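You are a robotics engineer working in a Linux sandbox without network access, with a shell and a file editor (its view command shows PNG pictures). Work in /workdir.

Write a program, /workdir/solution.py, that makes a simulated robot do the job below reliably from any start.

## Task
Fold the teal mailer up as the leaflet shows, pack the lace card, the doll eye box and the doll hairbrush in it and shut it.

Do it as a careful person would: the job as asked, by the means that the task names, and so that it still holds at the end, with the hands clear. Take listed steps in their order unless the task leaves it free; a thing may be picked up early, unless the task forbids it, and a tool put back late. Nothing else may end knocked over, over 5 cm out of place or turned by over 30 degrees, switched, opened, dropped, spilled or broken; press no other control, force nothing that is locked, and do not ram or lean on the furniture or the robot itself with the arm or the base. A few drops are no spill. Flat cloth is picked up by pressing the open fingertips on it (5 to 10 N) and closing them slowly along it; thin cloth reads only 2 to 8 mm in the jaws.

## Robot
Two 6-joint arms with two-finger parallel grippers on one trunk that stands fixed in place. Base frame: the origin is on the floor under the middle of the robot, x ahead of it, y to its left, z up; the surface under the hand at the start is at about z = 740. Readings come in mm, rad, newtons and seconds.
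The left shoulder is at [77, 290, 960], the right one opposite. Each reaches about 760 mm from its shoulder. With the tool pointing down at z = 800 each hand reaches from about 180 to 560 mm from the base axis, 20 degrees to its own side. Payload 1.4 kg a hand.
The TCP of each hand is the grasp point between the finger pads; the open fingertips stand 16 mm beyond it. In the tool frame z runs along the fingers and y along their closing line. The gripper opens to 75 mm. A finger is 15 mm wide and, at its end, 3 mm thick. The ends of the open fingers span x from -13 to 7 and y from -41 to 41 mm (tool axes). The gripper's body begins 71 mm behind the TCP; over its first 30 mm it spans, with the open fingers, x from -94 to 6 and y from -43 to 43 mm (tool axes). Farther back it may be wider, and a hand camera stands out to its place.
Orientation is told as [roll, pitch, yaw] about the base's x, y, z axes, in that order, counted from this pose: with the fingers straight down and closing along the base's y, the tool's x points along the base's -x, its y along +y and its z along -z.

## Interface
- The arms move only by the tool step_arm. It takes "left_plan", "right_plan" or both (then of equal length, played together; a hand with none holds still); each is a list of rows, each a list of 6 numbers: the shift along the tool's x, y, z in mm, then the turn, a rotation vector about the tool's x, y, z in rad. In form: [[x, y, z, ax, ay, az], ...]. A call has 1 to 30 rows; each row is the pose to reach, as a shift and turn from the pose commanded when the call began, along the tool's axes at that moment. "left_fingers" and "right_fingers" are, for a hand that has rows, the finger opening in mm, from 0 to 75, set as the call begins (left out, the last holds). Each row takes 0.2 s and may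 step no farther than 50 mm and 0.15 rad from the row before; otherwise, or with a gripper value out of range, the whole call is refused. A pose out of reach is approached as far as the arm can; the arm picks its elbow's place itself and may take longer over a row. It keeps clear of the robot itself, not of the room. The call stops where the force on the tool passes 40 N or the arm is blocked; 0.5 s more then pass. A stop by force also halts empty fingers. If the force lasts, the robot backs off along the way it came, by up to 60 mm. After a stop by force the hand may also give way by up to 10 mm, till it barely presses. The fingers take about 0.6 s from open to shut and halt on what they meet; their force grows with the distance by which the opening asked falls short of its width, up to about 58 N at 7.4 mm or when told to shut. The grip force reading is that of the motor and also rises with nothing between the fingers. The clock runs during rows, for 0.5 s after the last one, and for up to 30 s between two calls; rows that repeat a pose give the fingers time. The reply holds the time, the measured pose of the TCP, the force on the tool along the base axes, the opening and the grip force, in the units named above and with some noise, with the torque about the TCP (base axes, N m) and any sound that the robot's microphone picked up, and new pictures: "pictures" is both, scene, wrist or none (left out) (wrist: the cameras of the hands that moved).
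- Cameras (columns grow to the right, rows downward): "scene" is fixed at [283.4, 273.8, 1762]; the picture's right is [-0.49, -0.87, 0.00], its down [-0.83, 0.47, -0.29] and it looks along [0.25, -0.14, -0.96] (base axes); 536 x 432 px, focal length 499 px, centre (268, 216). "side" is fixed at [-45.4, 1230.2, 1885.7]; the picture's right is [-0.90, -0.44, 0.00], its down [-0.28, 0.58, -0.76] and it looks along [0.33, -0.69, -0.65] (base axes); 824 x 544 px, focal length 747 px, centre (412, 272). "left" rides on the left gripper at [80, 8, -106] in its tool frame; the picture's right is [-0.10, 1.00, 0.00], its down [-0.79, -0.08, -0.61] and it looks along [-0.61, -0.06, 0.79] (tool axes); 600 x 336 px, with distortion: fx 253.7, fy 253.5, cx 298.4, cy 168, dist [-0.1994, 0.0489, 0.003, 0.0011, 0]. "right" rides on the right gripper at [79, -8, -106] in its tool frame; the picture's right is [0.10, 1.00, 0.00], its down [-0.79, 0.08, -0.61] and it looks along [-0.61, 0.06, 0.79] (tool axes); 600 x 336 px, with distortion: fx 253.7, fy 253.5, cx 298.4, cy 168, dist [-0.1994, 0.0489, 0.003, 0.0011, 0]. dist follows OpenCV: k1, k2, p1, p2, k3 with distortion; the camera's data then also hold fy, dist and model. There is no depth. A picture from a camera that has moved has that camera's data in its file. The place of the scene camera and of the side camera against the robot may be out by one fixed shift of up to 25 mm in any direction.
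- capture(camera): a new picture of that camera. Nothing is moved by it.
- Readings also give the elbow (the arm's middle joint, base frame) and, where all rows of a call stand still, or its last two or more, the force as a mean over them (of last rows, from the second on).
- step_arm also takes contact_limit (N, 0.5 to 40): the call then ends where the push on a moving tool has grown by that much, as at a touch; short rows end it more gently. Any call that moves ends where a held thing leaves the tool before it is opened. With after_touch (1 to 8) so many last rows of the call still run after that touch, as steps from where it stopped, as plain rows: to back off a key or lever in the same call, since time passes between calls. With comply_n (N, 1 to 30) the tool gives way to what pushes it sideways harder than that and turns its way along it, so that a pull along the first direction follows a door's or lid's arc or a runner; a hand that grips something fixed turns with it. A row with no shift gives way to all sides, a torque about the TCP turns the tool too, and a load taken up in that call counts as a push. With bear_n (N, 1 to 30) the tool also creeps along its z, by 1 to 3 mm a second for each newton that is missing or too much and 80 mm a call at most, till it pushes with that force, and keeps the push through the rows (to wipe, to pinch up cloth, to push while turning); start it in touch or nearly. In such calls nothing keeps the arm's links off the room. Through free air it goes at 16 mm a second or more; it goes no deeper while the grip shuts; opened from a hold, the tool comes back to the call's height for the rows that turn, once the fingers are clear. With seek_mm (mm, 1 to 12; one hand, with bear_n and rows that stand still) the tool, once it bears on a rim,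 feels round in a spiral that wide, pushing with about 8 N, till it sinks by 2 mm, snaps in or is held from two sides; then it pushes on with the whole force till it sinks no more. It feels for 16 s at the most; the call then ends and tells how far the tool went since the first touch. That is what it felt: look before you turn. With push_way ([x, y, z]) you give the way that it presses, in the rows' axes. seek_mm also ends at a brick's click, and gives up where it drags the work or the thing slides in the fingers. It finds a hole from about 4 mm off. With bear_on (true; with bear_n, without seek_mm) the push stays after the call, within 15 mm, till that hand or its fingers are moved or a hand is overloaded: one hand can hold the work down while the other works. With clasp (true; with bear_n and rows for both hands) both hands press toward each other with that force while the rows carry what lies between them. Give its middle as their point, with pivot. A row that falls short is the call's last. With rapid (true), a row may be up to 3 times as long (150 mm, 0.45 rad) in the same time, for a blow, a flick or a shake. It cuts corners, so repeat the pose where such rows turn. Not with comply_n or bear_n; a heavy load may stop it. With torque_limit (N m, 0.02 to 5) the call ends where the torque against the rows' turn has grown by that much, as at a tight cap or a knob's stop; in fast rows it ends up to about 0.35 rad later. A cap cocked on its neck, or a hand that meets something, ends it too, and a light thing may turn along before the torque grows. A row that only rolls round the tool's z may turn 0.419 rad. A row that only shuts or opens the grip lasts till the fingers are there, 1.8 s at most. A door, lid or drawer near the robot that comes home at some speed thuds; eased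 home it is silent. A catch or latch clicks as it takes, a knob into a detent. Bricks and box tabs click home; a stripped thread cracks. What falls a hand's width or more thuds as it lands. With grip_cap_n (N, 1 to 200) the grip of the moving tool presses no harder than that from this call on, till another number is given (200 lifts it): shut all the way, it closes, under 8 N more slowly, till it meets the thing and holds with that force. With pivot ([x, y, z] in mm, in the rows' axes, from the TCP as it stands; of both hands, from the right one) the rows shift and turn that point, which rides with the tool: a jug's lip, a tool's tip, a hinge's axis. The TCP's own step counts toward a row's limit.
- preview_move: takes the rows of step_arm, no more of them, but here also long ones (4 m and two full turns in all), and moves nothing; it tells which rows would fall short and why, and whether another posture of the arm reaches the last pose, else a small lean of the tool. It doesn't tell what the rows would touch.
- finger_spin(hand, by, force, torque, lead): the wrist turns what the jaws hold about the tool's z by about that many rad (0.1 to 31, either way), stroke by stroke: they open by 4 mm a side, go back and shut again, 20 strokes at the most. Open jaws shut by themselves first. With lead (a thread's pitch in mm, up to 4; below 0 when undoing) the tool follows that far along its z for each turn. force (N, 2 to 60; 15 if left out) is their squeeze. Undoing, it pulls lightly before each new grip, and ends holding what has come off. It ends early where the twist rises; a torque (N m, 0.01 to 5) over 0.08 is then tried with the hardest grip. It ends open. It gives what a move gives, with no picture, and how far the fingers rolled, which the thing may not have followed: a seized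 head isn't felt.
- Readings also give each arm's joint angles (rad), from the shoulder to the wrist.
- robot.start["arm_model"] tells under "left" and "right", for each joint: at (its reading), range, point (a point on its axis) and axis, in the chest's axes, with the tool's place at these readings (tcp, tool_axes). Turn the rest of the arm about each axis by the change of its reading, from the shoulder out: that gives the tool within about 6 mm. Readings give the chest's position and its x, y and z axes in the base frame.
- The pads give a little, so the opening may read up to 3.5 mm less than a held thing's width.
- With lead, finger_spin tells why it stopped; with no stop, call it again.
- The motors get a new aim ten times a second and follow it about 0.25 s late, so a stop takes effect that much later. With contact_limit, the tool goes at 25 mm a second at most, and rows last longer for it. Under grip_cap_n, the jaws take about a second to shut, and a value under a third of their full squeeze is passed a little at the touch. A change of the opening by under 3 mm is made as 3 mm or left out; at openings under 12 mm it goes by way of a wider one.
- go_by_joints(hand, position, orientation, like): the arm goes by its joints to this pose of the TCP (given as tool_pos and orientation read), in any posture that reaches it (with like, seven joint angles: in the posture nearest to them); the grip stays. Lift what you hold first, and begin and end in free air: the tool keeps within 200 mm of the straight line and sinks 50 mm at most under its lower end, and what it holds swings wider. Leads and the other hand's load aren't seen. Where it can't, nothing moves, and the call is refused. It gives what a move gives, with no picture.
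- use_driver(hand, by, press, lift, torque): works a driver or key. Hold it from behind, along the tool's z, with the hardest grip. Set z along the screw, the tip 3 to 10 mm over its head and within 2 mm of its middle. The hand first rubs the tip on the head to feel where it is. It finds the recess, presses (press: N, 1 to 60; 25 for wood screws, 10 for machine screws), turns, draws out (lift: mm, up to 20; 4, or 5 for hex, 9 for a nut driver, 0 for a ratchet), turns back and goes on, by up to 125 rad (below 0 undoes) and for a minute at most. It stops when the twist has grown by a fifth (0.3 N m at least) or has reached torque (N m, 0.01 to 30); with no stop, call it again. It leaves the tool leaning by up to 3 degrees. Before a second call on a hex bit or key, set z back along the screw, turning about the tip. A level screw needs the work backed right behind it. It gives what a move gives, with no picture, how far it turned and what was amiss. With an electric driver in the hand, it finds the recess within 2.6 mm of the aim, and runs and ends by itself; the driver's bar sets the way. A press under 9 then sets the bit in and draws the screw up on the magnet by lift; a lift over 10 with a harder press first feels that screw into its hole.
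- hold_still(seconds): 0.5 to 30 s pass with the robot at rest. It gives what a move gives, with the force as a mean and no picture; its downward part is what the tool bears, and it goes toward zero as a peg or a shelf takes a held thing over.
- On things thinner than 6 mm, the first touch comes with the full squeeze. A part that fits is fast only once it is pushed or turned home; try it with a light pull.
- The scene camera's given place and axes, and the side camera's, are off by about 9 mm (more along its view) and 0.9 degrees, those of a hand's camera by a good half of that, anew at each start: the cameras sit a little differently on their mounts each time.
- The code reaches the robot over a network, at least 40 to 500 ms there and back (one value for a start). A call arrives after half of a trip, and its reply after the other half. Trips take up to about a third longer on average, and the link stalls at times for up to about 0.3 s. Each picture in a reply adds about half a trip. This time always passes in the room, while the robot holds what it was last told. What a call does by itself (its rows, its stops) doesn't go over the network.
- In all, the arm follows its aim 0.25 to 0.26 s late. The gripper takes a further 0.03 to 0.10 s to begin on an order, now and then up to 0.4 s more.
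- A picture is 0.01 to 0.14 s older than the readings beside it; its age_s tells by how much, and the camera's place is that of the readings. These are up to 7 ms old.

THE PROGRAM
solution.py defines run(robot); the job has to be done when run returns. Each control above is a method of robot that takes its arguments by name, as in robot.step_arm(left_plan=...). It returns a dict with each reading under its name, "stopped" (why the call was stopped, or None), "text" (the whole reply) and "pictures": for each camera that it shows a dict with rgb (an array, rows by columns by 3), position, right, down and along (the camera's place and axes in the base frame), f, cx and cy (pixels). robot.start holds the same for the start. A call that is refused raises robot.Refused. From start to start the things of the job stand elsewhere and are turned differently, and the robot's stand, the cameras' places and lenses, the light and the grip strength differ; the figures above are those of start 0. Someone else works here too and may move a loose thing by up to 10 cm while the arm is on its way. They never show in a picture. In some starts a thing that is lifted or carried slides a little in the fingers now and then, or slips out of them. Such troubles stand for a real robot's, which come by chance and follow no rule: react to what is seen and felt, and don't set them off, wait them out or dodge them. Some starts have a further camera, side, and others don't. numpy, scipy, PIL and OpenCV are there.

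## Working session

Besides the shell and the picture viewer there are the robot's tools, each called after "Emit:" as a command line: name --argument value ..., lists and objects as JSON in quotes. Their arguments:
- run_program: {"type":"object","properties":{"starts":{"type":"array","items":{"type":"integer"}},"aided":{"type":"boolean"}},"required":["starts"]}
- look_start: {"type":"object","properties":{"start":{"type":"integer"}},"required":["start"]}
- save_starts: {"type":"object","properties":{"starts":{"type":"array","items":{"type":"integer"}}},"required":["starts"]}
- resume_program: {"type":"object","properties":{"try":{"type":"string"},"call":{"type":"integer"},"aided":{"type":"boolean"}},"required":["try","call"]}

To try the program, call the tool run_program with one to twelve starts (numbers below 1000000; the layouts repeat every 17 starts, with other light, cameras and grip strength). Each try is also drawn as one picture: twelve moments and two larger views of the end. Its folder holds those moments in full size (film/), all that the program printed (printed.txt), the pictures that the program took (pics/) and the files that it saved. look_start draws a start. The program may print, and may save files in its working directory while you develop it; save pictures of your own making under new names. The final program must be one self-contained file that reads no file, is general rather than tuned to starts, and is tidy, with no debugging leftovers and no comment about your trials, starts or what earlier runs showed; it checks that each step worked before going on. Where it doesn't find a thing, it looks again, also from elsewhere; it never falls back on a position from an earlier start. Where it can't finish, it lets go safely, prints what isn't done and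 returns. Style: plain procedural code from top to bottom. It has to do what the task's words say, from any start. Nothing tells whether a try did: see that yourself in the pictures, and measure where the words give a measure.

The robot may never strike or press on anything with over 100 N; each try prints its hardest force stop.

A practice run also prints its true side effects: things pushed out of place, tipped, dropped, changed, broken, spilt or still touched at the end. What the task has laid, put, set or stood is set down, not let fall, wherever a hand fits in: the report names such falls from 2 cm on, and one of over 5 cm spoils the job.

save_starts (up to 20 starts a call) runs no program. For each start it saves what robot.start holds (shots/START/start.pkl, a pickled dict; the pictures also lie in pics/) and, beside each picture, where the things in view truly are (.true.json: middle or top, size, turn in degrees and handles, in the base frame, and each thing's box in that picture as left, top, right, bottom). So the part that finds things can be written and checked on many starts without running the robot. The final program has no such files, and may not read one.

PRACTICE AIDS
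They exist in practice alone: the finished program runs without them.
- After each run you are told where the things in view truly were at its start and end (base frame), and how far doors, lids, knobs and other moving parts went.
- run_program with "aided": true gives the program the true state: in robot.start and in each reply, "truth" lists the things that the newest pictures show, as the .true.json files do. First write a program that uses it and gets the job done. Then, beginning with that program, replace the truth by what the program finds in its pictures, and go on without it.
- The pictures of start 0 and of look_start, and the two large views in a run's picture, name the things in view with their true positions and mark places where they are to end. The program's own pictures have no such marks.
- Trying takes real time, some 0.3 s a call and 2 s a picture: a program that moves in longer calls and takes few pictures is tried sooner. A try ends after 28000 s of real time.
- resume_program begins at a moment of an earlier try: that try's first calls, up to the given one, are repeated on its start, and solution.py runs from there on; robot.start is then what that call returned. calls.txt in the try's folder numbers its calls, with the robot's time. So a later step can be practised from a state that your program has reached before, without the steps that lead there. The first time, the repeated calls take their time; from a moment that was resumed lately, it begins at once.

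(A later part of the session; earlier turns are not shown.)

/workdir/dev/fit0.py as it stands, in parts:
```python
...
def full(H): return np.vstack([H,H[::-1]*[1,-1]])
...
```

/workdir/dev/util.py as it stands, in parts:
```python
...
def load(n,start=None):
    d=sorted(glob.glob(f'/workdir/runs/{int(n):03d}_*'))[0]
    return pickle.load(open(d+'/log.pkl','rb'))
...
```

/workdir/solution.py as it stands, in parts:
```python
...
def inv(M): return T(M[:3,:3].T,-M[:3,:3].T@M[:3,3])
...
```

```bash
cd /workdir; mkdir -p src; cat > src/a_math.py <<'E'
"""Folds a roll-end mailer with two arms, packs three things in it and shuts it.

Lengths are in mm and poses are 4 x 4 matrices in the world frame, in which the table top is z = TABLE.
"""
from types import SimpleNamespace

import cv2
import numpy as np
from scipy.ndimage import map_coordinates
from scipy.spatial.transform import Rotation

TABLE = 740.0
HANDS = ("left", "right")
S = SimpleNamespace()


class Trouble(Exception):
    """A step has failed for good."""


# ---------------------------------------------------------------- geometry

DOWN = np.diag([-1.0, 1.0, -1.0])
UP = np.array([0.0, 0.0, 1.0])


def vec(*x):
    return np.array(x[0] if len(x) == 1 else x, float)


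def unit(v):
    v = np.asarray(v, float)
    return v / (np.linalg.norm(v, axis=-1, keepdims=True) + 1e-12)


def turn(rotvec):
    return cv2.Rodrigues(np.asarray(rotvec, float))[0]


def rotvec_of(R):
    return Rotation.from_matrix(R).as_rotvec()


def frame(R, p):
    M = np.eye(4)
    M[:3, :3], M[:3, 3] = R, p
    return M


def inverse(M):
    return frame(M[:3, :3].T, -M[:3, :3].T @ M[:3, 3])


def apply(M, X):
    return np.asarray(X, float) @ M[:3, :3].T + M[:3, 3]


def nudge(x):
    """The pose of a shift x[:3] and a turn x[3:6]."""
    return frame(turn(x[3:6]), x[:3])


def twist_of(M):
    return np.r_[M[:3, 3], rotvec_of(M[:3, :3])]


def on_table(x, y, yaw, z=TABLE):
    return frame(turn([0, 0, yaw]), [x, y, z])


def squared_up(R):
    u, _, v = np.linalg.svd(R)
    return u @ v


def wrap(angle, period=2 * np.pi):
    return (angle + period / 2) % period - period / 2


def jacobian(f, x, steps):
    r = f(x)
    return r, np.stack([(f(x + np.eye(len(x))[i] * s) - r) / s for i, s in enumerate(steps)], 1)


E
cat > src/b_arm.py <<'E'
# ---------------------------------------------------------------- the arms' model

JOINTS = [0, 1, 3, 4, 5, 6]
CHEST = vec(0, 0, 960)
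STIFFNESS = vec(80, 80, 80, 10, 10, 10)
FRICTION = vec(4, 14.5, 11, 9, 7, 8) / 1000
# What is estimated for an arm, as (expected, spread): joint offsets, flex under weight (rad per N m),
# backlash, the place of its base and the place of its camera on the mount.
ARM_GUESS = np.r_[np.zeros(6), vec(0, 0.75, 2.5, 9, 9, 0) / 1000, vec(3, 1.2, 1, 0.8, 1.6, 0.7) / 1000, np.zeros(12)]
ARM_SPREAD = np.r_[vec(10, 15, 15, 20, 25, 45) / 1000, vec(0.01, 0.5, 1, 3, 5, 0.01) / 1000, np.full(6, 0.001),
                   [1, 1, 1, 0.002, 0.002, 0.002], [4, 4, 8, 0.007, 0.007, 0.007]]


def read_pose(reply, hand):
    return frame(Rotation.from_euler("xyz", reply[hand + "_orientation"]).as_matrix() @ DOWN, reply[hand + "_tool_pos"])


def camera_pose(picture):
    return frame(squared_up(vec([picture["right"], picture["down"], picture["along"]]).T), picture["position"])


def make_arm(start, hand):
    model = start["arm_model"][hand]
    arm = SimpleNamespace(
        at=vec(model["at"])[JOINTS], limits=vec(model["range"])[JOINTS], axes=unit(vec(model["axis"])[JOINTS]),
        points=vec(model["point"])[JOINTS] + CHEST, home=frame(squared_up(vec(model["tool_axes"]).T), model["tcp"] + CHEST),
        mount=inverse(read_pose(start, hand)) @ camera_pose(start["pictures"][hand]),
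        errors=ARM_GUESS.copy(), commanded=read_pose(start, hand), opening=start[hand + "_grip_width"])
    arm.q, arm.aim, arm.way = arm.at.copy(), arm.at.copy(), np.zeros(6)
    return arm


def forward(arm, q):
    """The TCP's pose as the motors read it, with each joint's axis and a point on it."""
    M, axes, points = np.eye(4), np.zeros((6, 3)), np.zeros((6, 3))
    for i in range(6):
        axes[i], points[i] = M[:3, :3] @ arm.axes[i], M[:3, :3] @ arm.points[i] + M[:3, 3]
        R = turn(arm.axes[i] * (q[i] - arm.at[i]))
        M = M @ frame(R, arm.points[i] - R @ arm.points[i])
    return M @ arm.home, axes, points


def solve_joints(arm, goal, q):
    """Joint angles near q for a pose as the motors read it, and how far they miss it."""
    weights, q = vec(1, 1, 1, 200, 200, 200), np.array(q)
    for _ in range(60):
        M, axes, points = forward(arm, q)
        miss = np.r_[goal[:3, 3] - M[:3, 3], rotvec_of(goal[:3, :3] @ M[:3, :3].T)] * weights
        if np.linalg.norm(miss) < 0.02:
            break
        Jm = np.vstack([np.cross(axes, M[:3, 3] - points).T, axes.T]) * weights[:, None]
        step = np.linalg.solve(Jm.T @ Jm + 20 * np.eye(6), Jm.T @ miss)
        q = np.clip(q + step * min(1, 0.4 / (abs(step).max() + 1e-12)), *arm.limits.T)
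    return q, np.linalg.norm(miss)


def weight_torques(arm, q):
    M, axes, points = forward(arm, q)
    links = [(1.47, 2, points[1:3].mean(0)), (0.98, 3, points[2:4].mean(0)), (0.47, 4, points[3:5].mean(0)),
             (0.4, 5, points[5]), (0.7, 6, apply(M, [-44, 0, -90]))]
    lever = np.stack([axes[:, 1], -axes[:, 0], np.zeros(6)], 1)
    torques = np.zeros(6)
    for mass, n, middle in links:
        torques[:n] += 9.81e-3 * mass * ((middle - points[:n]) * lever[:n]).sum(1)
    return torques


def base_pose(arm, errors, stand):
    foot = frame(np.eye(3), arm.points[0])
    chest = frame(np.eye(3), CHEST)
    return chest @ nudge(stand) @ inverse(chest) @ foot @ nudge(errors[18:24]) @ inverse(foot)


def link_angles(errors, q, way, torques):
    return q + errors[:6] + errors[6:12] * torques - errors[12:18] * way


def true_pose(hand):
    """Where the TCP really is, by the last readings."""
    arm = S.arms[hand]
    q = link_angles(arm.errors, arm.q, arm.way, weight_torques(arm, arm.q))
    return base_pose(arm, arm.errors, S.stand) @ forward(arm, q)[0]


def true_mount(arm):
    return arm.mount @ nudge(arm.errors[24:30])


def motor_angles(hand, goal, near):
    """The motor angles, backlash aside, that bring the TCP to a true pose, and how far they miss it."""
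    arm = S.arms[hand]
    q, miss = solve_joints(arm, inverse(base_pose(arm, arm.errors, S.stand)) @ goal, near + arm.errors[:6])
    q = q - arm.errors[:6] - arm.errors[6:12] * weight_torques(arm, q)
    return q, miss + 200 * np.abs(q - np.clip(q, *arm.limits.T)).sum()


# ---------------------------------------------------------------- moving

def call(name, **arguments):
    """Runs a control of the robot and keeps its readings."""
    reply = getattr(S.robot, name)(**arguments)
    if "left_tool_pos" in reply:
        S.reply = reply
        for hand, arm in S.arms.items():
            arm.q = solve_joints(arm, read_pose(reply, hand), vec(reply[hand + "_joint angles"])[JOINTS])[0]
            arm.way = np.clip((arm.aim - arm.q) / (0.5 * FRICTION), -1, 1)
    return reply


def between(A, B, step, angle=0.1):
    """Even poses from A (left out) to B."""
    w, d = rotvec_of(B[:3, :3] @ A[:3, :3].T), B[:3, 3] - A[:3, 3]
    n = int(max(1, np.ceil(np.linalg.norm(d) / step), np.ceil(np.linalg.norm(w) / angle)))
    return [frame(turn(w * i / n) @ A[:3, :3], A[:3, 3] + d * i / n) for i in range(1, n + 1)]


def send(aims, fingers=None, **options):
    """Plays lists of motor aims, one list a hand, in as many calls as they need."""
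    count = max(len(a) for a in aims.values())
    poses = {hand: [] for hand in aims}
    for i in range(count):
        legs = {hand: (poses[hand][-1] if poses[hand] else S.arms[hand].commanded,
                       forward(S.arms[hand], a[min(i, len(a) - 1)])[0]) for hand, a in aims.items()}
        n = max(len(between(A, B, 48, 0.145)) for A, B in legs.values())
        for hand, (A, B) in legs.items():
            w, d = rotvec_of(B[:3, :3] @ A[:3, :3].T), B[:3, 3] - A[:3, 3]
            poses[hand] += [frame(turn(w * k / n) @ A[:3, :3], A[:3, 3] + d * k / n) for k in range(1, n + 1)]
    for first in range(0, len(next(iter(poses.values()))), 30):
        arguments = dict(options)
        for hand in aims:
            arm, part = S.arms[hand], poses[hand][first:first + 30]
            arguments[hand + "_plan"] = [twist_of(inverse(arm.commanded) @ P).tolist() for P in part]
            arm.commanded, arm.aim = part[-1], solve_joints(arm, part[-1], aims[hand][-1])[0]
            if fingers and fingers.get(hand) is not None:
                arguments[hand + "_fingers"] = arm.opening = float(fingers[hand])
        reply = call("step_arm", **arguments)
        if reply["stopped"]:
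            for hand in aims:
                S.arms[hand].commanded, S.arms[hand].aim = read_pose(reply, hand), S.arms[hand].q.copy()
            break
    return reply


def aims_along(hand, path, push=None):
    """Motor aims that lead the TCP through true poses in spite of friction and backlash.

    push is a force (N, world axes) that the TCP is to exert, one for all poses or one each.
    """
    arm = S.arms[hand]
    lash = arm.errors[12:18]
    before, way, aims = arm.q - lash * arm.way, arm.way.copy(), []
    pushes = np.broadcast_to(np.zeros(3) if push is None else push, (len(path), 3))
    for pose, force in zip(path, pushes):
        q, miss = motor_angles(hand, pose, before)
        if miss > 3:
            raise Trouble(f"the {hand} hand cannot reach {pose[:3, 3].round()}")
        way = np.clip(way + (q - before) / 0.0012, -1, 1)
        M, axes, points = forward(arm, q)
        torques = np.cross(axes, M[:3, 3] - points) @ force / 1000
        aims.append(np.clip(q + way * (FRICTION + lash) + torques / STIFFNESS, *arm.limits.T))
        before = q
    arm.goal = path[-1]
    return aims


def follow(hand, poses, step=20, fingers=None, push=None, rest=1):
    """Moves in straight lines through true poses, step mm to a row."""
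    path, last = [], S.arms[hand].goal
    for pose in poses:
        path += between(last, pose, step, min(0.13, 0.03 + step / 200))
        last = pose
    return send({hand: aims_along(hand, path + [last] * rest, push)}, {hand: fingers})


def settle(hand, within=0.8):
    """Works off what is left between the hand and its goal in free air."""
    arm = S.arms[hand]
    for _ in range(4):
        if np.linalg.norm(true_pose(hand)[:3, 3] - arm.goal[:3, 3]) < within:
            break
        short = motor_angles(hand, arm.goal, arm.q)[0] - (arm.q - arm.errors[12:18] * arm.way)
        pushing = np.sign(short) * (arm.aim - arm.q) > 0.5 * FRICTION
        aim = np.where(pushing, arm.aim + short, arm.q + short + 0.85 * np.sign(short) * FRICTION)
        send({hand: [np.where(abs(short) > 0.001, aim, arm.aim)] * 2})


def jump(hand, pose):
    """Goes to a true pose by the joints, which also makes the commanded pose known."""
    arm = S.arms[hand]
    q = motor_angles(hand, pose, arm.q)[0]
    arm.commanded, arm.aim, arm.goal = forward(arm, q)[0], q, pose
    angles = Rotation.from_matrix(arm.commanded[:3, :3] @ DOWN).as_euler("xyz")
    return call("go_by_joints", hand=hand, position=arm.commanded[:3, 3].tolist(), orientation=angles.tolist(),
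                like=np.insert(q, 2, 0).tolist())


E
cat > src/c_mailer.py <<'E'
# ---------------------------------------------------------------- the mailer's model
# The mailer's frame lies on the table under the middle of its floor: u runs to the lid, v to the left.

CARD = 2.8
HALF_DEPTH, HALF_WIDTH, WALL = 61.5, 98.0, 73.0
SIDES = {"left": 1, "right": -1}


def make_panels():
    """Each panel as it lies in the flat blank: its parent, a point on its crease, its way from there, its outline."""
    def both(half):
        return half + [(u, -v) for u, v in half[::-1]]

    ear = [(62.8, 94.5), (131.7, 94.5), (129.5, 127), (115.8, 151.5), (68, 151.5), (63.5, 149)]
    rows = [("floor", None, (0, 0), (1, 0), both([(-61.5, 98), (61.5, 98)])),
            ("front", "floor", (-61.5, 0), (-1, 0), both([(-61.5, 94.5), (-133.8, 94.5), (-133.8, 11), (-127, 8), (-123, 2)])),
            ("back", "floor", (61.5, 0), (1, 0), both([(61.5, 94.5), (134.5, 94.5)])),
            ("lid", "back", (134.5, 0), (1, 0), both([(134.5, 87), (253, 87)])),
            ("tuck", "lid", (253, 0), (1, 0), both([(253, 81.8), (300.4, 81.6), (312.5, 76.1), (318.8, 64.2)]))]
    sided = [("front ear", "front", 94.5, [(-u, v) for u, v in ear]), ("back ear", "back", 94.5, ear),
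             ("wing", "lid", 87, [(135.5, 87), (246, 87), (223.7, 149.9), (186.8, 149.9), (169.8, 138.1), (153.1, 123.1), (142, 107.4)]),
             ("outer", "floor", 98, [(-62.3, 98), (62.3, 98), (62.3, 171), (-62.3, 171)]),
             ("top", "{} outer", 171, [(-58.5, 171), (58.5, 171), (58.2, 178), (-58.2, 178)]),
             ("inner", "{} top", 178, [(-58.2, 178), (58.2, 178), (55.2, 248.2), (-55.2, 248.2)])]
    for side, s in SIDES.items():
        rows += [(f"{side} {name}", parent.format(side), (0, s * crease), (0, s), [(u, s * v) for u, v in outline])
                 for name, parent, crease, outline in sided]
    panels = {}
    for name, parent, crease, way, outline in rows:
        outline = vec(outline)
        if cv2.contourArea(outline.astype(np.float32), True) < 0:
            outline = outline[::-1]
        panels[name] = SimpleNamespace(parent=parent, crease=vec(*crease, CARD / 2), axis=np.cross([*way, 0], UP), outline=outline)
    return panels


PANELS = make_panels()
FOLDS = list(PANELS)[1:]


def make_mailer(x, y, yaw):
    return SimpleNamespace(place=vec(x, y, yaw), angles=dict.fromkeys(FOLDS, 0.0))


def panel_poses(mailer):
    """For each panel, the pose that takes its points in the flat blank to the world. Angles are in degrees."""
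    poses = {"floor": on_table(*mailer.place)}
    for name in FOLDS:
        panel = PANELS[name]
        R = turn(panel.axis * np.radians(mailer.angles[name]))
        poses[name] = poses[panel.parent] @ frame(R, panel.crease - R @ panel.crease)
    return poses


def inside(outline, points):
    a, b = outline, np.roll(outline, -1, 0)
    x, y = points[:, :1], points[:, 1:2]
    crossing = (a[:, 1] > y) != (b[:, 1] > y)
    return (crossing & (x < a[:, 0] + (y - a[:, 1]) * (b[:, 0] - a[:, 0]) / (b[:, 1] - a[:, 1] + 1e-12))).sum(1) % 2 == 1


def make_rims():
    """Points along the panels' outlines: (panel's number, place, outward normal)."""
    rows = []
    for number, panel in enumerate(PANELS.values()):
        for a, b in zip(panel.outline, np.roll(panel.outline, -1, 0)):
            length, (du, dv) = np.linalg.norm(b - a), unit(b - a)
            if length > 10:
                rows += [(number, *(a + (b - a) * t / length), 0, dv, -du, 0) for t in np.linspace(3, length - 3, int(length / 5))]
    rows = vec(rows)
    return rows[:, 0].astype(int), rows[:, 1:4], rows[:, 4:7]


RIM_PANEL, RIM_POINT, RIM_NORMAL = make_rims()


def ray_hits(poses, eye, points):
    """For rays from the eye through the points: the share of the way at which each meets each panel (else inf)."""
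    shares = np.full((len(points), len(PANELS)), np.inf)
    for number, (name, panel) in enumerate(PANELS.items()):
        back = inverse(poses[name])
        e, p = apply(back, eye), apply(back, points)
        face = CARD if e[2] > CARD / 2 else 0.0
        share = (e[2] - face) / (e[2] - p[:, 2] + 1e-12)
        hit = (share > 0) & inside(panel.outline, e + share[:, None] * (p - e))
        shares[hit, number] = share[hit]
    return shares


E
cat > src/d_vision.py <<'E'
# ---------------------------------------------------------------- seeing

# A finger's edges as its camera sees them (tool frame, y from the finger's inner face).
FINGER_CORNERS = vec([[9.32, 2.24, 8.31], [9.34, 7.37, -20.41], [9.78, 21.58, -48.43],
                      [10.83, -0.86, 12.37], [-2.44, -1.52, 10.53], [-43.19, 0.97, -34.16]])


def project(picture, camera, points):
    local = (np.asarray(points, float) - camera[:3, 3]) @ camera[:3, :3]
    depth = np.maximum(local[..., 2], 1e-3)
    x, y = np.clip(local[..., 0] / depth, -9, 9), np.clip(local[..., 1] / depth, -9, 9)
    if "dist" in picture:
        k1, k2, p1, p2, k3 = picture["dist"]
        r = x * x + y * y
        grow = 1 + r * (k1 + r * (k2 + r * k3))
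        x, y = x * grow + 2 * p1 * x * y + p2 * (r + 2 * x * x), y * grow + p1 * (r + 2 * y * y) + 2 * p2 * x * y
    return np.stack([picture["f"] * x + picture["cx"], picture.get("fy", picture["f"]) * y + picture["cy"]], -1)


def take_view(name):
    """A new picture, with what is known of its camera's place."""
    view = SimpleNamespace(name=name, picture=call("capture", camera=name)["pictures"][name])
    rgb = view.picture["rgb"].astype(np.float32)
    view.teal, view.bright = (rgb[..., 1] + rgb[..., 2]) / 2 - rgb[..., 0], rgb[..., 1]
    if name in HANDS:
        arm = S.arms[name]
        view.q, view.way, view.opening = arm.q.copy(), arm.way.copy(), S.reply[name + "_grip_width"]
        view.torques = weight_torques(arm, arm.q)
        view.camera = true_pose(name) @ true_mount(arm)
    else:
        view.camera = S.fixed_cameras.setdefault(name, camera_pose(view.picture))
    return view


def from_above(view, image, corner, size, z=TABLE, pitch=2.0):
    """An image of the view laid on a level plane; its rows run along x and its columns along y from the corner."""
    x, y = np.meshgrid(*[corner[i] + np.arange(0, size[i], pitch) for i in (0, 1)], indexing="ij")
    pixels = project(view.picture, view.camera, np.stack([x, y, np.full_like(x, z)], -1)).astype(np.float32)
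    return cv2.remap(image, pixels[..., 0], pixels[..., 1], cv2.INTER_LINEAR)


def profiles(image, pixels, normals, reach):
    offsets = np.arange(-reach - 5, reach + 5.01, 0.5)
    at = pixels[:, None] + offsets[None, :, None] * normals[:, None]
    return offsets, map_coordinates(image, [at[..., 1], at[..., 0]], order=1, cval=np.nan)


def step_place(offsets, values, best):
    """The middle of the fall in each profile around its sample number best + 10."""
    falls, rows, near = np.nan_to_num(values[:, :-2] - values[:, 2:]), np.arange(len(best)), np.arange(-4, 5)
    weights = np.clip(falls[rows[:, None], best[:, None] + 9 + near], 0, None)
    weights = np.clip(weights - 0.3 * weights.max(1, keepdims=True), 0, None)
    return offsets[best + 10] + 0.5 * (weights @ near) / (weights.sum(1) + 1e-9)


def picture_normals(view, camera, points, tangents, outward):
    pixels = project(view.picture, camera, points)
    along = unit(project(view.picture, camera, points + 0.3 * tangents) - pixels)
    normals = np.c_[along[:, 1], -along[:, 0]]
    return pixels, normals * np.sign(((project(view.picture, camera, points + 0.3 * outward) - pixels) * normals).sum(1))[:, None]


def find_rims(view, camera, mailer, reach):
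    """Where the mailer's silhouette lies in a picture, within reach pixels of where the model has it."""
    poses, eye = panel_poses(mailer), camera[:3, 3]
    stack = vec(list(poses.values()))[RIM_PANEL]
    R, origin = stack[:, :3, :3], stack[:, :3, 3]
    flat = RIM_POINT + UP * CARD * (((eye - origin) * R[:, :, 2]).sum(1) > CARD / 2)[:, None]
    points, outward = np.einsum("nij,nj->ni", R, flat) + origin, np.einsum("nij,nj->ni", R, RIM_NORMAL)
    tangents, sight = np.cross(outward, R[:, :, 2]), points - eye
    across = unit(np.cross(tangents, sight))
    across *= np.sign((across * outward).sum(1))[:, None]
    pixel = np.linalg.norm(sight, axis=1, keepdims=True) / view.picture["f"]
    keep = (ray_hits(poses, eye, points - 0.3 * outward).min(1) > 0.985) & (unit(sight) @ camera[:3, 2] > 0.47)
    keep &= abs((unit(sight) * R[:, :, 2]).sum(1)) > 0.12
    for gap in (1.0, 3.5):
        keep &= np.isinf(ray_hits(poses, eye, points + across * pixel * gap).min(1))
    pixels, normals = picture_normals(view, camera, points[keep], tangents[keep], outward[keep])
    offsets, teal = profiles(view.teal, pixels, normals, reach)
    bright = np.nan_to_num(profiles(view.bright, pixels, normals, reach)[1])
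    fall = np.nan_to_num(teal[:, :-4] - teal[:, 4:], nan=-1)[:, 8:-8]
    inner, outer = teal[:, 5:-15], teal[:, 20:]
    fall[~((bright[:, 20:] > 62) & (outer < 0.45 * inner) & (inner > 0.22 * bright[:, 5:-15]))] = -1
    best = (fall / (1 + (offsets[10:-10] / (2 * reach)) ** 2)).argmax(1)
    found = fall[np.arange(len(best)), best] > 9
    seen = pixels + step_place(offsets, teal, best)[:, None] * normals
    return SimpleNamespace(panel=RIM_PANEL[keep][found], flat=flat[keep][found], seen=seen[found], normals=normals[found],
                           expected=RIM_PANEL[keep])


def rim_misses(view, camera, poses, rims):
    stack = poses[rims.panel]
    points = np.einsum("nij,nj->ni", stack[:, :3, :3], rims.flat) + stack[:, :3, 3]
    return ((project(view.picture, camera, points) - rims.seen) * rims.normals).sum(1)


def fit_pose(pose, find, misses, spread, reaches):
    """Refines a camera's pose by edges; gives it with the information (inverse covariance) that the edges hold."""
    x, information, good = np.zeros(6), np.zeros((6, 6)), 0
    for reach in reaches:
        edges = find(pose @ nudge(x), reach)
        if len(edges.seen) < 12:
            return pose, np.zeros((6, 6)), 0
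        for _ in range(4):
            r, Jm = jacobian(lambda y: misses(pose @ nudge(y), edges), x, spread * 1e-3)
            weights = 1 / (1 + (r / (reach / 7)) ** 2) / (reach / 4) ** 2
            information = Jm.T @ (Jm * weights[:, None])
            x = x - np.linalg.solve(information + np.diag(spread ** -2.0), Jm.T @ (weights * r) + x / spread ** 2)
        good = int((abs(r) < 0.6).sum())
    return pose @ nudge(x), information, good


def locate_camera(view, mailer, spread, reaches):
    poses = vec(list(panel_poses(mailer).values()))
    return fit_pose(view.camera, lambda camera, reach: find_rims(view, camera, mailer, reach),
                    lambda camera, rims: rim_misses(view, camera, poses, rims), spread, reaches)


def find_fingers(view, mount, reach):
    """Where the fingers' edges lie in a hand's picture, within reach pixels of where this mount has them."""
    lines = [(0, 1, 8, (0, 1, 0)), (1, 2, 8, (0, 1, 0)), (0, 3, 1, (0, 0, 1))]
    if view.opening > 20:
        lines += [(3, 4, 3, (0, -1, 0)), (4, 5, 8, (0, -1, 0))]
    rows = []
    for a, b, count, outward in lines:
        along = FINGER_CORNERS[b] - FINGER_CORNERS[a]
        for t in np.linspace(0, 1, count + 2)[1:-1]:
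            rows += [vec([FINGER_CORNERS[a] + t * along + (0, view.opening / 2, 0), unit(along), outward]) * (1, s, 1) for s in (-1, 1)]
    points, tangents, outward = vec(rows).transpose(1, 0, 2)
    pixels, normals = picture_normals(view, mount, points, tangents, outward)
    offsets, bright = profiles(view.bright, pixels, normals, reach)
    level = np.log(np.nan_to_num(bright) + 25)
    rise = np.where(bright[:, 6:-14] < 75, (level[:, 4:] - level[:, :-4])[:, 8:-8], 0)
    best = rise.argmax(1)
    found = rise[np.arange(len(best)), best] > 0.3
    seen = pixels + step_place(offsets, -bright, best)[:, None] * normals
    return SimpleNamespace(points=points[found], seen=seen[found], normals=normals[found])


def locate_mount(view):
    arm = S.arms[view.name]
    return fit_pose(true_mount(arm), lambda mount, reach: find_fingers(view, mount, reach),
                    lambda mount, e: ((project(view.picture, mount, e.points) - e.seen) * e.normals).sum(1),
                    ARM_SPREAD[24:], (20, 12, 6, 3, 3))


def search_blank(views):
    """The place (x, y, yaw) at which the flat blank best covers the teal on the table, and the share covered."""
    corner, size, pitch = vec(-150, -800), (1400, 1600), 5.0
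    teal = sum(from_above(v, (v.teal > 0.25 * v.bright + 4).astype(np.float32), corner, size, pitch=pitch) for v in views)
    score, best = np.where(teal > 0.5, 1.0, -0.15).astype(np.float32), (-np.inf, None)
    for yaw in np.radians(np.arange(-180, 180, 3)):
        shape = np.zeros((141, 141), np.float32)
        for panel in PANELS.values():
            cells = (panel.outline @ turn([0, 0, yaw])[:2, :2].T / pitch + 70)[:, ::-1]
            cv2.fillPoly(shape, [np.round(cells).astype(np.int32)], 1.0)
        rim = cv2.dilate(shape, np.ones((9, 9))) - shape
        _, value, _, (column, row) = cv2.minMaxLoc(cv2.matchTemplate(score, shape - rim, cv2.TM_CCORR) / shape.sum())
        if value > best[0]:
            best = value, vec(*(corner + pitch * (vec(row, column) + 70)), yaw)
    return best[1], best[0]


# ---------------------------------------------------------------- calibrating

STAND_SPREAD = vec(6, 6, 15, 0.02, 0.02, 0.01)
FIXED_SPREAD = vec(18, 18, 25, 0.016, 0.016, 0.016)
POSE_NOISE = vec(0.3, 0.3, 0.3, 0.0012, 0.0012, 0.0012)


def whitener(information, noise):
    """A matrix that scales a pose's miss to unit spread, given the edges' information and the model's own noise."""
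    covariance = np.linalg.inv(information + np.diag((300 * noise) ** -2.0)) + np.diag(noise ** 2)
    return np.linalg.cholesky(np.linalg.inv(covariance)).T


def add_sighting(view, wide):
    """Keeps where a hand's camera stood against the flat blank and against its own fingers."""
    spread = vec(12, 12, 12, 0.04, 0.04, 0.04) if wide else vec(5, 5, 5, 0.015, 0.015, 0.015)
    camera, information, good = locate_camera(view, S.mailer, spread, (36, 24, 14, 8, 4, 3, 3) if wide else (16, 8, 4, 3, 3))
    mount, mount_information, mount_good = locate_mount(view)
    if good < 60:
        return False
    S.sightings.append(SimpleNamespace(
        hand=view.name, q=view.q, way=view.way, torques=view.torques, stay=len(S.stays) - 1,
        camera=inverse(on_table(*S.mailer.place)) @ camera, white=whitener(information, POSE_NOISE),
        mount=mount, mount_white=whitener(mount_information * (mount_good > 20), 5 * POSE_NOISE)))
    return True


def calibrate():
    """Fits both arms' errors, the stand's and the blank's places to all sightings so far."""
    def misses(x, sighting):
        arm = S.arms[sighting.hand]
        errors, stand, place = x[:30], x[30:36], x[36:]
        mount = arm.mount @ nudge(errors[24:])
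        tool = base_pose(arm, errors, stand) @ forward(arm, link_angles(errors, sighting.q, sighting.way, sighting.torques))[0]
        return np.r_[sighting.white @ twist_of(inverse(on_table(*place) @ sighting.camera) @ tool @ mount),
                     sighting.mount_white @ twist_of(inverse(sighting.mount) @ mount)]

    x = np.r_[S.arms["left"].errors, S.arms["right"].errors, S.stand, np.ravel(S.stays)]
    guess = np.r_[ARM_GUESS, ARM_GUESS, np.zeros(6), np.ravel(S.stays)]
    spread = np.r_[ARM_SPREAD, ARM_SPREAD, STAND_SPREAD, [40, 40, 0.2] * len(S.stays)]
    for _ in range(3):
        normal, slope, sizes = np.diag(spread ** -2.0), (x - guess) / spread ** 2, []
        for sighting in S.sightings:
            used = np.r_[30 * HANDS.index(sighting.hand) + np.arange(30), 60:66, 66 + 3 * sighting.stay + np.arange(3)]
            r, Jm = jacobian(lambda y: misses(y, sighting), x[used], spread[used] * 1e-3)
            weights = np.repeat([1 / (1 + (part ** 2).sum() / 40) for part in (r[:6], r[6:])], 6)
            normal[np.ix_(used, used)] += Jm.T @ (Jm * weights[:, None])
            slope[used] += Jm.T @ (weights * r)
            sizes.append((np.linalg.norm(r[:6]), np.linalg.norm(r[6:])))
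        x = x - np.linalg.solve(normal, slope)
    S.arms["left"].errors, S.arms["right"].errors, S.stand = x[:30], x[30:60], x[60:66]
    S.stays = list(x[66:].reshape(-1, 3))
    S.mailer.place = S.stays[-1].copy()
    return vec(sizes)


E
cat > dev/harness.py <<'E'
# ---- development harness (not part of the final program)
import pickle, os, time, json
np.set_printoptions(precision=1, suppress=True, linewidth=200)
LOG=[]; NCALL=[0]; TRUTH={}
_call=call
def call(name,**a):
    r=_call(name,**a); NCALL[0]+=1
    for t in r.get('truth',[]): TRUTH[t['name'].replace('teal mailer ','')]=dict(t,n=NCALL[0])
    if r.get('stopped'): print('STOPPED',NCALL[0],r['stopped'])
    for l in r['text'].split('\n'):
        if any(w in l.lower() for w in('sound','click','thud','heard')): print('  SOUND',NCALL[0],l)
    LOG.append(dict(n=NCALL[0],name=name,r={k:v for k,v in r.items() if k!='pictures'},true={h:true_pose(h) for h in HANDS},q={h:S.arms[h].q.copy() for h in HANDS},aim={h:S.arms[h].aim.copy() for h in HANDS},goal={h:getattr(S.arms[h],'goal',None) for h in HANDS}))
    return r
_take=take_view; VIEWS=[]
def take_view(name):
    v=_take(name); v.n=NCALL[0]; v.truth={k:t for k,t in TRUTH.items() if t['n']==NCALL[0]}
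    import copy
    w=copy.copy(v); del w.teal,w.bright; w.mailer=copy.deepcopy(getattr(S,'mailer',None)); w.hands={h:true_pose(h) for h in HANDS}; w.qs={h:S.arms[h].q.copy() for h in HANDS}; w.openings={h:S.reply[h+'_grip_width'] for h in HANDS}; VIEWS.append(w); return v
def checkpoint(name):
    call('hold_still',seconds=0.5)
    d={k:v for k,v in vars(S).items() if k!='robot'}
    pickle.dump((d,NCALL[0]),open(f'ck_{name}.pkl','wb')); print('CHECKPOINT',name,'call',NCALL[0],'t',S.reply['time_s'])
def restore(robot,run,name):
    import glob
    d,n=pickle.load(open(glob.glob(f'/workdir/runs/{run:03d}_*/ck_{name}.pkl')[0],'rb')); vars(S).update(d); S.robot=robot; NCALL[0]=n
    if abs(robot.start['time_s']-S.reply['time_s'])>.3: print('TIME MISMATCH',robot.start['time_s'],S.reply['time_s'])
    print('resumed; off by',[np.abs(vec(robot.start[h+'_tool_pos'])-S.reply[h+'_tool_pos']).max().round(2) for h in HANDS])
def angles(cams=('scene',),only=None):
    n0=NCALL[0]
    for c in cams: take_view(c)
    m=TRUTH.get('teal mailer',{})
    return f"[{NCALL[0]}] {m.get('centre')} {m.get('yaw')} tilt {m.get('tilt')} "+' '.join(f"{k}={t['now']:.0f}" for k,t in sorted(TRUTH.items()) if 'now' in t and t['n']>n0 and abs(t['now'])>.5)
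def dump(): pickle.dump(dict(log=LOG,views=VIEWS,S={k:v for k,v in vars(S).items() if k!='robot'}),open('log.pkl','wb'))
def run(robot):
    t=time.time()
    try: main(robot)
    finally: dump(); print('real',round(time.time()-t),'cpu',round(time.process_time()))
E
cat > src/e_start.py <<'E'
# ---------------------------------------------------------------- getting ready

PARKED = {hand: frame(turn([0, 0, 0.5 * s]) @ DOWN, [230, 430 * s, 1020]) for hand, s in SIDES.items()}


def begin(robot):
    S.robot, S.reply, S.stand = robot, robot.start, np.zeros(6)
    S.arms = {hand: make_arm(robot.start, hand) for hand in HANDS}
    S.fixed_cameras, S.sightings, S.stays = {}, [], []
    for hand in HANDS:
        here = read_pose(robot.start, hand)
        jump(hand, frame(here[:3, :3], [*here[:2, 3], max(here[2, 3], 1000)]))
        follow(hand, [PARKED[hand]], step=45)


def viewpoints(hand, count, seed):
    """Varied poses of a hand from which its camera sees much of the blank, in a short order."""
    arm, random, chosen = S.arms[hand], np.random.default_rng(seed), []
    middle = apply(on_table(*S.mailer.place), [40, 0, 0])
    for _ in range(300 * count):
        place = middle + random.uniform((-130, -200, 70), (60, 200, 190))
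        heading = np.arctan2(*(place - arm.points[0])[1::-1])
        R = turn([0, 0, heading + random.uniform(-1.6, 1.6)]) @ turn([*random.uniform(-0.6, 0.6, 2), 0]) @ DOWN
        pose = frame(R, place)
        eye, sight = apply(pose, [80, 0, -106]), R @ vec(-0.4, 0, 0.9)
        if sight[2] > -0.65 or np.linalg.norm(eye + sight * (TABLE - eye[2]) / sight[2] - middle) > 110:
            continue
        if min(eye[0], place[0]) < 210 or place[0] > 560:
            continue
        q, miss = motor_angles(hand, pose, arm.q)
        if miss < 0.5 and min((q - arm.limits[:, 0]).min(), (arm.limits[:, 1] - q).min()) > 0.15:
            chosen.append((q, pose))
        if len(chosen) == count:
            break
    return sorted(chosen, key=lambda c: c[0][5])


def swing(hand, q, fingers=None):
    """Moves by the joints to these motor angles."""
    arm = S.arms[hand]
    n = int(np.ceil(max(abs(q - arm.q) / vec(0.08, 0.08, 0.08, 0.12, 0.12, 0.14)))) + 1
    send({hand: [arm.q + (q - arm.q) * min(i / n, 1) for i in range(1, n + 3)]}, {hand: fingers})
    arm.goal = true_pose(hand)


def learn_arm(hand, count, seed=0):
    """Looks at the flat blank from many poses and calibrates the arm by it."""
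    for number, (q, _) in enumerate(viewpoints(hand, count, seed)):
        swing(hand, q, fingers=75 * (number % 2))
        call("hold_still", seconds=0.5)
        known = sum(s.hand == hand for s in S.sightings)
        if add_sighting(take_view(hand), wide=known < 4) and known in (0, 1, 3):
            calibrate()
    return calibrate()


E
cat > dev/e2.py <<'E'
def main(robot):
    begin(robot)
    place,score=search_blank([take_view('scene')]); print(place,score)
    S.mailer=make_mailer(*place); S.stays=[place]
    for h in HANDS:
        print(learn_arm(h,12).T); follow(h,[PARKED[h]],step=45)
    for h in HANDS: e=S.arms[h].errors; print(e[:18]*1000,e[18:21],e[21:24]*1000,e[24:27],e[27:]*1000)
    print(S.stand[:3],S.stand[3:]*1000,S.mailer.place[:2],np.degrees(S.mailer.place[2]))
    checkpoint('cal')
E
cat > mk.sh <<'E'
#!/bin/bash
cd /workdir; cat src/*.py dev/harness.py "$@" > solution.py; python3 -m py_compile solution.py
E
./mk.sh dev/e2.py
```

```text
(no output)
```

Emit:
run_program --starts '[5]' --aided true

```text
start 5: the program ran to its end; ended at 123 s after 81 calls; force stops 0; side effects: none; picture: runs/004_start5/film.png
truly, at the start (base frame, mm): teal mailer middle [386.0, 19.0, 741.0], turned -92.0 degrees; lace card middle [515.0, -240.0, 748.0], turned 31.0 degrees; teal mailer inside top [390.0, 19.0, 743.0], turned -92.0 degrees; doll eye box middle [673.0, -175.0, 748.0], turned -64.0 degrees; doll hairbrush middle [595.0, -211.0, 748.0], turned -94.0 degrees; teal mailer front wall middle [288.0, 23.0, 741.0], turned to 0.0 degrees (shut 90.0, open 0.0); teal mailer left front ear middle [293.0, 145.0, 741.0], turned to -0.0 degrees (shut 90.0, open 0.0); teal mailer right front ear middle [285.0, -100.0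, 741.0], turned to -0.0 degrees (shut 90.0, open 0.0); teal mailer left outer wall middle [391.0, 154.0, 741.0], turned to 0.0 degrees (shut 90.0, open 0.0); teal mailer right outer wall middle [381.0, -116.0, 741.0], turned to -0.0 degrees (shut 90.0, open 0.0); teal mailer left wall top middle [392.0, 194.0, 741.0], turned to 0.0 degrees (shut 90.0, open 0.0); pinned hair strip middle [335.0, -358.0, 756.0], turned 180.0 degrees; teal mailer back wall middle [484.0, 15.0, 741.0], turned to -0.0 degrees (shut 90.0, open 0.0); pinned hair strip middle [335.0, -646.0, 756.0], turned 0.0 degrees; teal mailer right wall top middle [379.0, -156.0, 741.0], turned to 0.0 degrees (shut 90.0, open 0.0); teal mailer left inner wall middle [393.0, 233.0, 741.0], turned to 0.0 degrees (shut 90.0, open 0.0)
truly, at the end (base frame, mm): teal mailer middle [386.0, 19.0, 741.0], turned -92.0 degrees; lace card middle [515.0, -240.0, 748.0], turned 31.0 degrees; teal mailer inside top [390.0, 19.0, 743.0], turned -92.0 degrees; doll eye box middle [673.0, -175.0, 748.0], turned -64.0 degrees; doll hairbrush middle [595.0, -211.0, 748.0], turned -94.0 degrees; pinned hair strip middle [335.0, -358.0, 756.0], turned 180.0 degrees; pinned hair strip middle [391.0, -358.0, 756.0], turned -180.0 degrees; pinned hair strip middle [447.0, -358.0, 756.0], turned -180.0 degrees; pinned hair strip middle [335.0, -646.0, 756.0], turned 0.0 degrees; pinned hair strip middle [391.0, -646.0, 756.0], turned 0.0 degrees; teal mailer left inner wall middle [393.0, 233.0, 741.0], turned to 0.0 degrees (shut 90.0, open 0.0); pinned hair strip middle [503.0, -358.0, 756.0], turned -180.0 degrees; teal mailer left wall top middle [392.0, 194.0, 741.0], turned to 0.0 degrees (shut 90.0, open 0.0); teal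 mailer right inner wall middle [378.0, -195.0, 741.0], turned to 0.0 degrees (shut 90.0, open 0.0); pinned hair strip middle [447.0, -646.0, 756.0], turned 0.0 degrees; teal mailer left front ear middle [293.0, 145.0, 741.0], turned to -0.0 degrees (shut 90.0, open 0.0)
truly, parts that move: teal mailer front wall turns from 90 (shut) to 0 (open) degrees: 0 at the start, 0 to 0 on the way, 0 at the end; teal mailer left front ear turns from 90 (shut) to 0 (open) degrees: -0 at the start, -0 to -0 on the way, -0 at the end; teal mailer right front ear turns from 90 (shut) to 0 (open) degrees: -0 at the start, -0 to -0 on the way, -0 at the end; teal mailer left outer wall turns from 90 (shut) to 0 (open) degrees: 0 at the start, 0 to 0 on the way, 0 at the end; teal mailer right outer wall turns from 90 (shut) to 0 (open) degrees: -0 at the start, -0 to -0 on the way, -0 at the end; teal mailer left wall top turns from 90 (shut) to 0 (open) degrees: 0 at the start, 0 to 0 on the way, 0 at the end; teal mailer back wall turns from 90 (shut) to 0 (open) degrees: -0 at the start, -0 to -0 on the way, -0 at the end; teal mailer right wall top turns from 90 (shut) to 0 (open) degrees: 0 at the start, 0 to 0 on the way, 0 at the end
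[375.   25.   -0.1] 0.9905689358711243
[[1.6 2.4 1.2 2.6 1.5 1.7 3.6 2.5 3.  1.8 1.1 1.3]
 [0.  1.3 0.  1.3 0.  1.2 0.  1.2 0.  1.1 0.  1.2]]
[[1.9 2.6 1.2 2.9 1.3 1.8 3.5 2.4 2.9 1.8 1.1 1.2 1.7 1.3 1.2 0.6 1.2 1.6 1.  1.  2.5 1.4 1.4 1.2]
 [0.  1.3 0.  1.3 0.  1.2 0.  1.2 0.  1.2 0.  1.2 0.  1.3 0.  1.2 0.  1.3 0.  1.2 0.  1.1 0.9 1.2]]
[  1.2   4.8  -2.8   9.9  14.1 -34.8   0.    0.9   1.6   9.4   8.9   0.    2.8   1.3   0.4   0.8   0.8   0.7] [-0.   0.2  0.7] [ 0.2  0.9 -0. ] [-1.9  3.5  4.4] [-2.9 -2.5  0.5]
[ -1.4  11.1  -5.8   8.6 -19.5  52.1   0.    0.6   1.5   3.9   8.4  -0.    2.7   1.    0.8   0.8   1.6   0.5] [ 0.  -0.2 -0.7] [-1.8 -1.  -0.1] [-6.3 -0.8 10.1] [ 1.1 -0.5  2. ]
[-0.  -0.  -2.5] [ -0.3 -17.9   0. ] [381.9  22.9] -1.9171495963470568
CHECKPOINT cal call 81 t 123.2
real 49 cpu 6
```

```bash
cd /workdir; cat > src/f_hand.py <<'E'
# ---------------------------------------------------------------- placing the fingertips

TIP = vec(1, 0, 16)


def attitude(pointing, camera_side):
    """The tool's axes for fingers that point one way, with the hand's camera (tool x) toward another."""
    z = unit(pointing)
    x = unit(camera_side - z * np.dot(camera_side, z))
    return vec([x, np.cross(z, x), z]).T


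def leaning(way, degrees):
    """Pointing down, and by so many degrees along a level way."""
    return unit(way) * np.sin(np.radians(degrees)) - UP * np.cos(np.radians(degrees))


def tip_at(R, point, tip=TIP):
    return frame(R, vec(point) - R @ tip)


E
cat > dev/e3.py <<'E'
def main(robot):
    restore(robot,4,'cal')
    h='left'; X,Y=vec(1,0,0),vec(0,1,0)
    for way,deg,cam,p in [(X,0,-X,(430,320)),(X,30,-X,(480,320)),(X,55,-X,(560,320)),(-X,30,-X,(330,320)),(Y,30,-X,(430,320)),(Y,55,-X,(430,340)),(-Y,45,-X,(430,300))]:
        R=attitude(leaning(way,deg),cam)
        follow(h,[tip_at(R,[*p,790])],fingers=0); follow(h,[tip_at(R,[*p,752])],step=10); settle(h)
        print(way,deg,'above',apply(true_pose(h),TIP)-[*p,752],S.reply[h+'_contact_force'])
        for dz,F in ((0,2),(-2,5),(-2,10),(-2,2)):
            follow(h,[tip_at(R,[*p,740+dz])],step=3,push=-F*UP,rest=3)
            a=S.arms[h]; M,ax,pt=forward(a,a.q)
            print('   F',F,apply(true_pose(h),TIP)-[*p,740],S.reply[h+'_contact_force'],S.reply[h+'_torque'],(a.aim-a.q)*1000,np.cross(ax,apply(M,TIP)-pt)[:,2])
        follow(h,[tip_at(R,[*p,790])])
E
./mk.sh dev/e3.py
```

```text
(no output)
```

Emit:
resume_program --try "004_start5" --call 81 --aided true

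```text
start 5: the program ran to its end; ended at 229 s after 71 calls; force stops 1, the hardest at 40 N; side effects: none; picture: runs/005_start5/film.png
truly, at the start (base frame, mm): teal mailer middle [386.0, 19.0, 741.0], turned -92.0 degrees; lace card middle [515.0, -240.0, 748.0], turned 31.0 degrees; teal mailer inside top [390.0, 19.0, 743.0], turned -92.0 degrees; doll eye box middle [673.0, -175.0, 748.0], turned -64.0 degrees; doll hairbrush middle [595.0, -211.0, 748.0], turned -94.0 degrees; teal mailer front wall middle [288.0, 23.0, 741.0], turned to 0.0 degrees (shut 90.0, open 0.0); teal mailer left front ear middle [293.0, 145.0, 741.0], turned to -0.0 degrees (shut 90.0, open 0.0); teal mailer right front ear middle [285.0, -100.0, 741.0], turned to -0.0 degrees (shut 90.0, open 0.0); teal mailer left outer wall middle [391.0, 154.0, 741.0], turned to 0.0 degrees (shut 90.0, open 0.0); teal mailer right outer wall middle [381.0, -116.0, 741.0], turned to -0.0 degrees (shut 90.0, open 0.0); teal mailer left wall top middle [392.0, 194.0, 741.0], turned to 0.0 degrees (shut 90.0, open 0.0); pinned hair strip middle [335.0, -358.0, 756.0], turned 180.0 degrees; teal mailer back wall middle [484.0, 15.0, 741.0], turned to -0.0 degrees (shut 90.0, open 0.0); pinned hair strip middle [335.0, -646.0, 756.0], turned 0.0 degrees; teal mailer right wall top middle [379.0, -156.0, 741.0], turned to 0.0 degrees (shut 90.0, open 0.0); teal mailer left inner wall middle [393.0, 233.0, 741.0], turned to 0.0 degrees (shut 90.0, open 0.0)
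truly, at the end (base frame, mm): teal mailer middle [386.0, 19.0, 741.0], turned -92.0 degrees; lace card middle [515.0, -240.0, 748.0], turned 31.0 degrees; teal mailer inside top [390.0, 19.0, 743.0], turned -92.0 degrees; doll eye box middle [673.0, -175.0, 748.0], turned -64.0 degrees; doll hairbrush middle [595.0, -211.0, 748.0], turned -94.0 degrees; teal mailer left inner wall middle [393.0, 233.0, 741.0], turned to 0.0 degrees (shut 90.0, open 0.0); teal mailer left wall top middle [392.0, 194.0, 741.0], turned to 0.0 degrees (shut 90.0, open 0.0); teal mailer left outer wall middle [391.0, 154.0, 741.0], turned to 0.0 degrees (shut 90.0, open 0.0); teal mailer left back ear middle [487.0, 138.0, 741.0], turned to 0.0 degrees (shut 90.0, open 0.0); teal mailer left front ear middle [293.0, 145.0, 741.0], turned to -0.0 degrees (shut 90.0, open 0.0); teal mailer left lid wing middle [584.0, 126.0, 741.0], turned to 0.0 degrees (shut 90.0, open 0.0); pinned hair strip middle [335.0, -358.0, 756.0], turned 180.0 degrees; teal mailer back wall middle [484.0, 15.0, 741.0], turned to -0.0 degrees (shut 90.0, open 0.0); pinned hair strip middle [391.0, -358.0, 756.0], turned -180.0 degrees; teal mailer front wall middle [288.0, 23.0, 741.0], turned to 0.0 degrees (shut 90.0, open 0.0); teal mailer lid middle [580.0, 12.0, 741.0], turned to -0.0 degrees (shut 90.0, open 0.0)
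truly, parts that move: teal mailer front wall turns from 90 (shut) to 0 (open) degrees: 0 at the start, 0 to 0 on the way, 0 at the end; teal mailer left front ear turns from 90 (shut) to 0 (open) degrees: -0 at the start, -0 to -0 on the way, -0 at the end; teal mailer right front ear turns from 90 (shut) to 0 (open) degrees: -0 at the start, -0 to -0 on the way, -0 at the end; teal mailer left outer wall turns from 90 (shut) to 0 (open) degrees: 0 at the start, 0 to 0 on the way, 0 at the end; teal mailer right outer wall turns from 90 (shut) to 0 (open) degrees: -0 at the start, -0 to -0 on the way, -0 at the end; teal mailer left wall top turns from 90 (shut) to 0 (open) degrees: 0 at the start, 0 to 0 on the way, 0 at the end; teal mailer back wall turns from 90 (shut) to 0 (open) degrees: -0 at the start, -0 to -0 on the way, -0 at the end; teal mailer right wall top turns from 90 (shut) to 0 (open) degrees: 0 at the start, 0 to 0 on the way, 0 at the end
4.6, -0.6, 1.5]
   F 2 [ 1.2 -0.1  3.8] [-4.0, -1.1, 5.2] [-0.01, -0.08, -0.08] [ -3.   25.9   0.7 -54.6  -1.4   6.8] [   0.  -252.6  -29.3  166.8    2.    -0.2]
   F 5 [2.  0.  2.5] [1.9, 0.2, 9.9] [0.0, -0.01, -0.08] [ -4.5  40.1  20.  -99.5   1.3   4.8] [   0.  -253.3  -30.   165.8    2.2   -0.5]
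   F 10 [2.9 0.  1.5] [4.8, -1.2, 14.0] [0.07, 0.0, -0.01] [  -3.7   55.3   22.7 -173.6   -5.3   -9.1] [   0.  -254.2  -30.7  165.     1.8   -0.3]
   F 2 [1.1 0.4 3.9] [4.1, 0.3, 6.6] [0.08, 0.06, 0.03] [ -1.5  31.6  18.8 -58.4  -1.3  -3.8] [   0.  -252.4  -29.2  166.8    2.1   -0.1]
[0. 1. 0.] 30 above [-1.5 -0.1 -0.7] [2.5, -0.3, -1.1]
   F 2 [-3.2 -0.4  1.4] [-2.4, -0.2, 5.5] [-0.04, -0.07, -0.06] [ -3.5  28.5   9.9 -32.   -5.8   1.8] [   0.  -341.3 -134.6   66.8   76.9  -21.8]
   F 5 [-2.9 -0.5  1. ] [-4.7, -0.4, 7.7] [-0.02, -0.04, 0.04] [ -3.3  38.7   3.6 -64.8 -20.7   3.2] [   0.  -341.6 -133.6   68.3   77.   -21.8]
   F 10 [-3.3 -1.6 -0.3] [2.2, -2.5, 13.3] [0.0, 0.01, -0.04] [ -5.7  56.4  37.  -97.3 -54.4  21.8] [   0.  -341.2 -132.6   69.    76.3  -21.7]
   F 2 [-2.7 -0.5  1.8] [3.0, -2.5, 3.3] [0.0, 0.06, 0.02] [ -7.1   7.4  21.9 -48.3  -6.4  -2.8] [   0.  -341.5 -133.6   68.5   78.1  -22. ]
[0. 1. 0.] 55 above [-0.8 -0.1 -0.4] [0.8, -1.4, -1.5]
   F 2 [ 0.  -0.4  2.4] [-3.8, -0.4, 5.9] [-0.04, -0.07, 0.05] [ -2.8  27.2  -4.4 -39.9  -9.    0.3] [   0.  -329.3  -91.   106.5  121.9  -36.4]
   F 5 [ 0.3 -1.1  0.8] [-0.5, -1.2, 7.6] [0.02, 0.01, 0.01] [ -5.9  39.9  14.4 -63.9 -56.4  21.2] [   0.  -328.7  -89.8  105.9  123.5  -36.7]
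   F 10 [-0.1 -1.5 -0.9] [-5.0, -0.1, 13.1] [0.15, -0.17, 0.02] [  -9.2   60.    -3.5 -109.7 -120.6   26.9] [   0.  -328.7  -89.7  105.7  122.9  -36.5]
   F 2 [-0.3 -0.5  2. ] [-5.0, -0.3, 5.1] [0.06, -0.06, 0.01] [ -9.4  28.2 -10.4 -32.7 -39.4  15.5] [   0.  -328.2  -89.4  106.7  123.5  -36.8]
[-0. -1. -0.] 45 above [-0.   0.3  0.1] [2.0, 0.4, -1.3]
   F 2 [-0.2  3.1  2. ] [-4.5, -1.4, 5.4] [0.04, -0.13, -0.04] [  5.7  30.   -3.  -37.1  12.3  -2.3] [   0.  -336.3 -105.9  100.4 -106.1   31.7]
   F 5 [0.4 3.2 1.1] [-0.9, 2.3, 9.8] [0.01, -0.04, -0.03] [  6.2  47.2  18.9 -63.1  26.3  -5.3] [   0.  -336.8 -106.3   99.6 -106.4   31.7]
   F 10 [ 0.   4.4 -0.6] [1.9, 2.9, 12.3] [-0.07, 0.08, 0.01] [  11.9   63.6   24.1 -107.5   81.   -27.3] [   0.  -336.1 -105.    99.9 -107.    31.9]
   F 2 [0.  2.5 2.2] [0.3, 2.3, 6.1] [0.01, 0.01, 0.0] [ 12.9  30.5  10.6 -38.2  15.1  -3.8] [   0.  -335.4 -104.4  100.8 -108.9   32.3]
real 33 cpu 1
```

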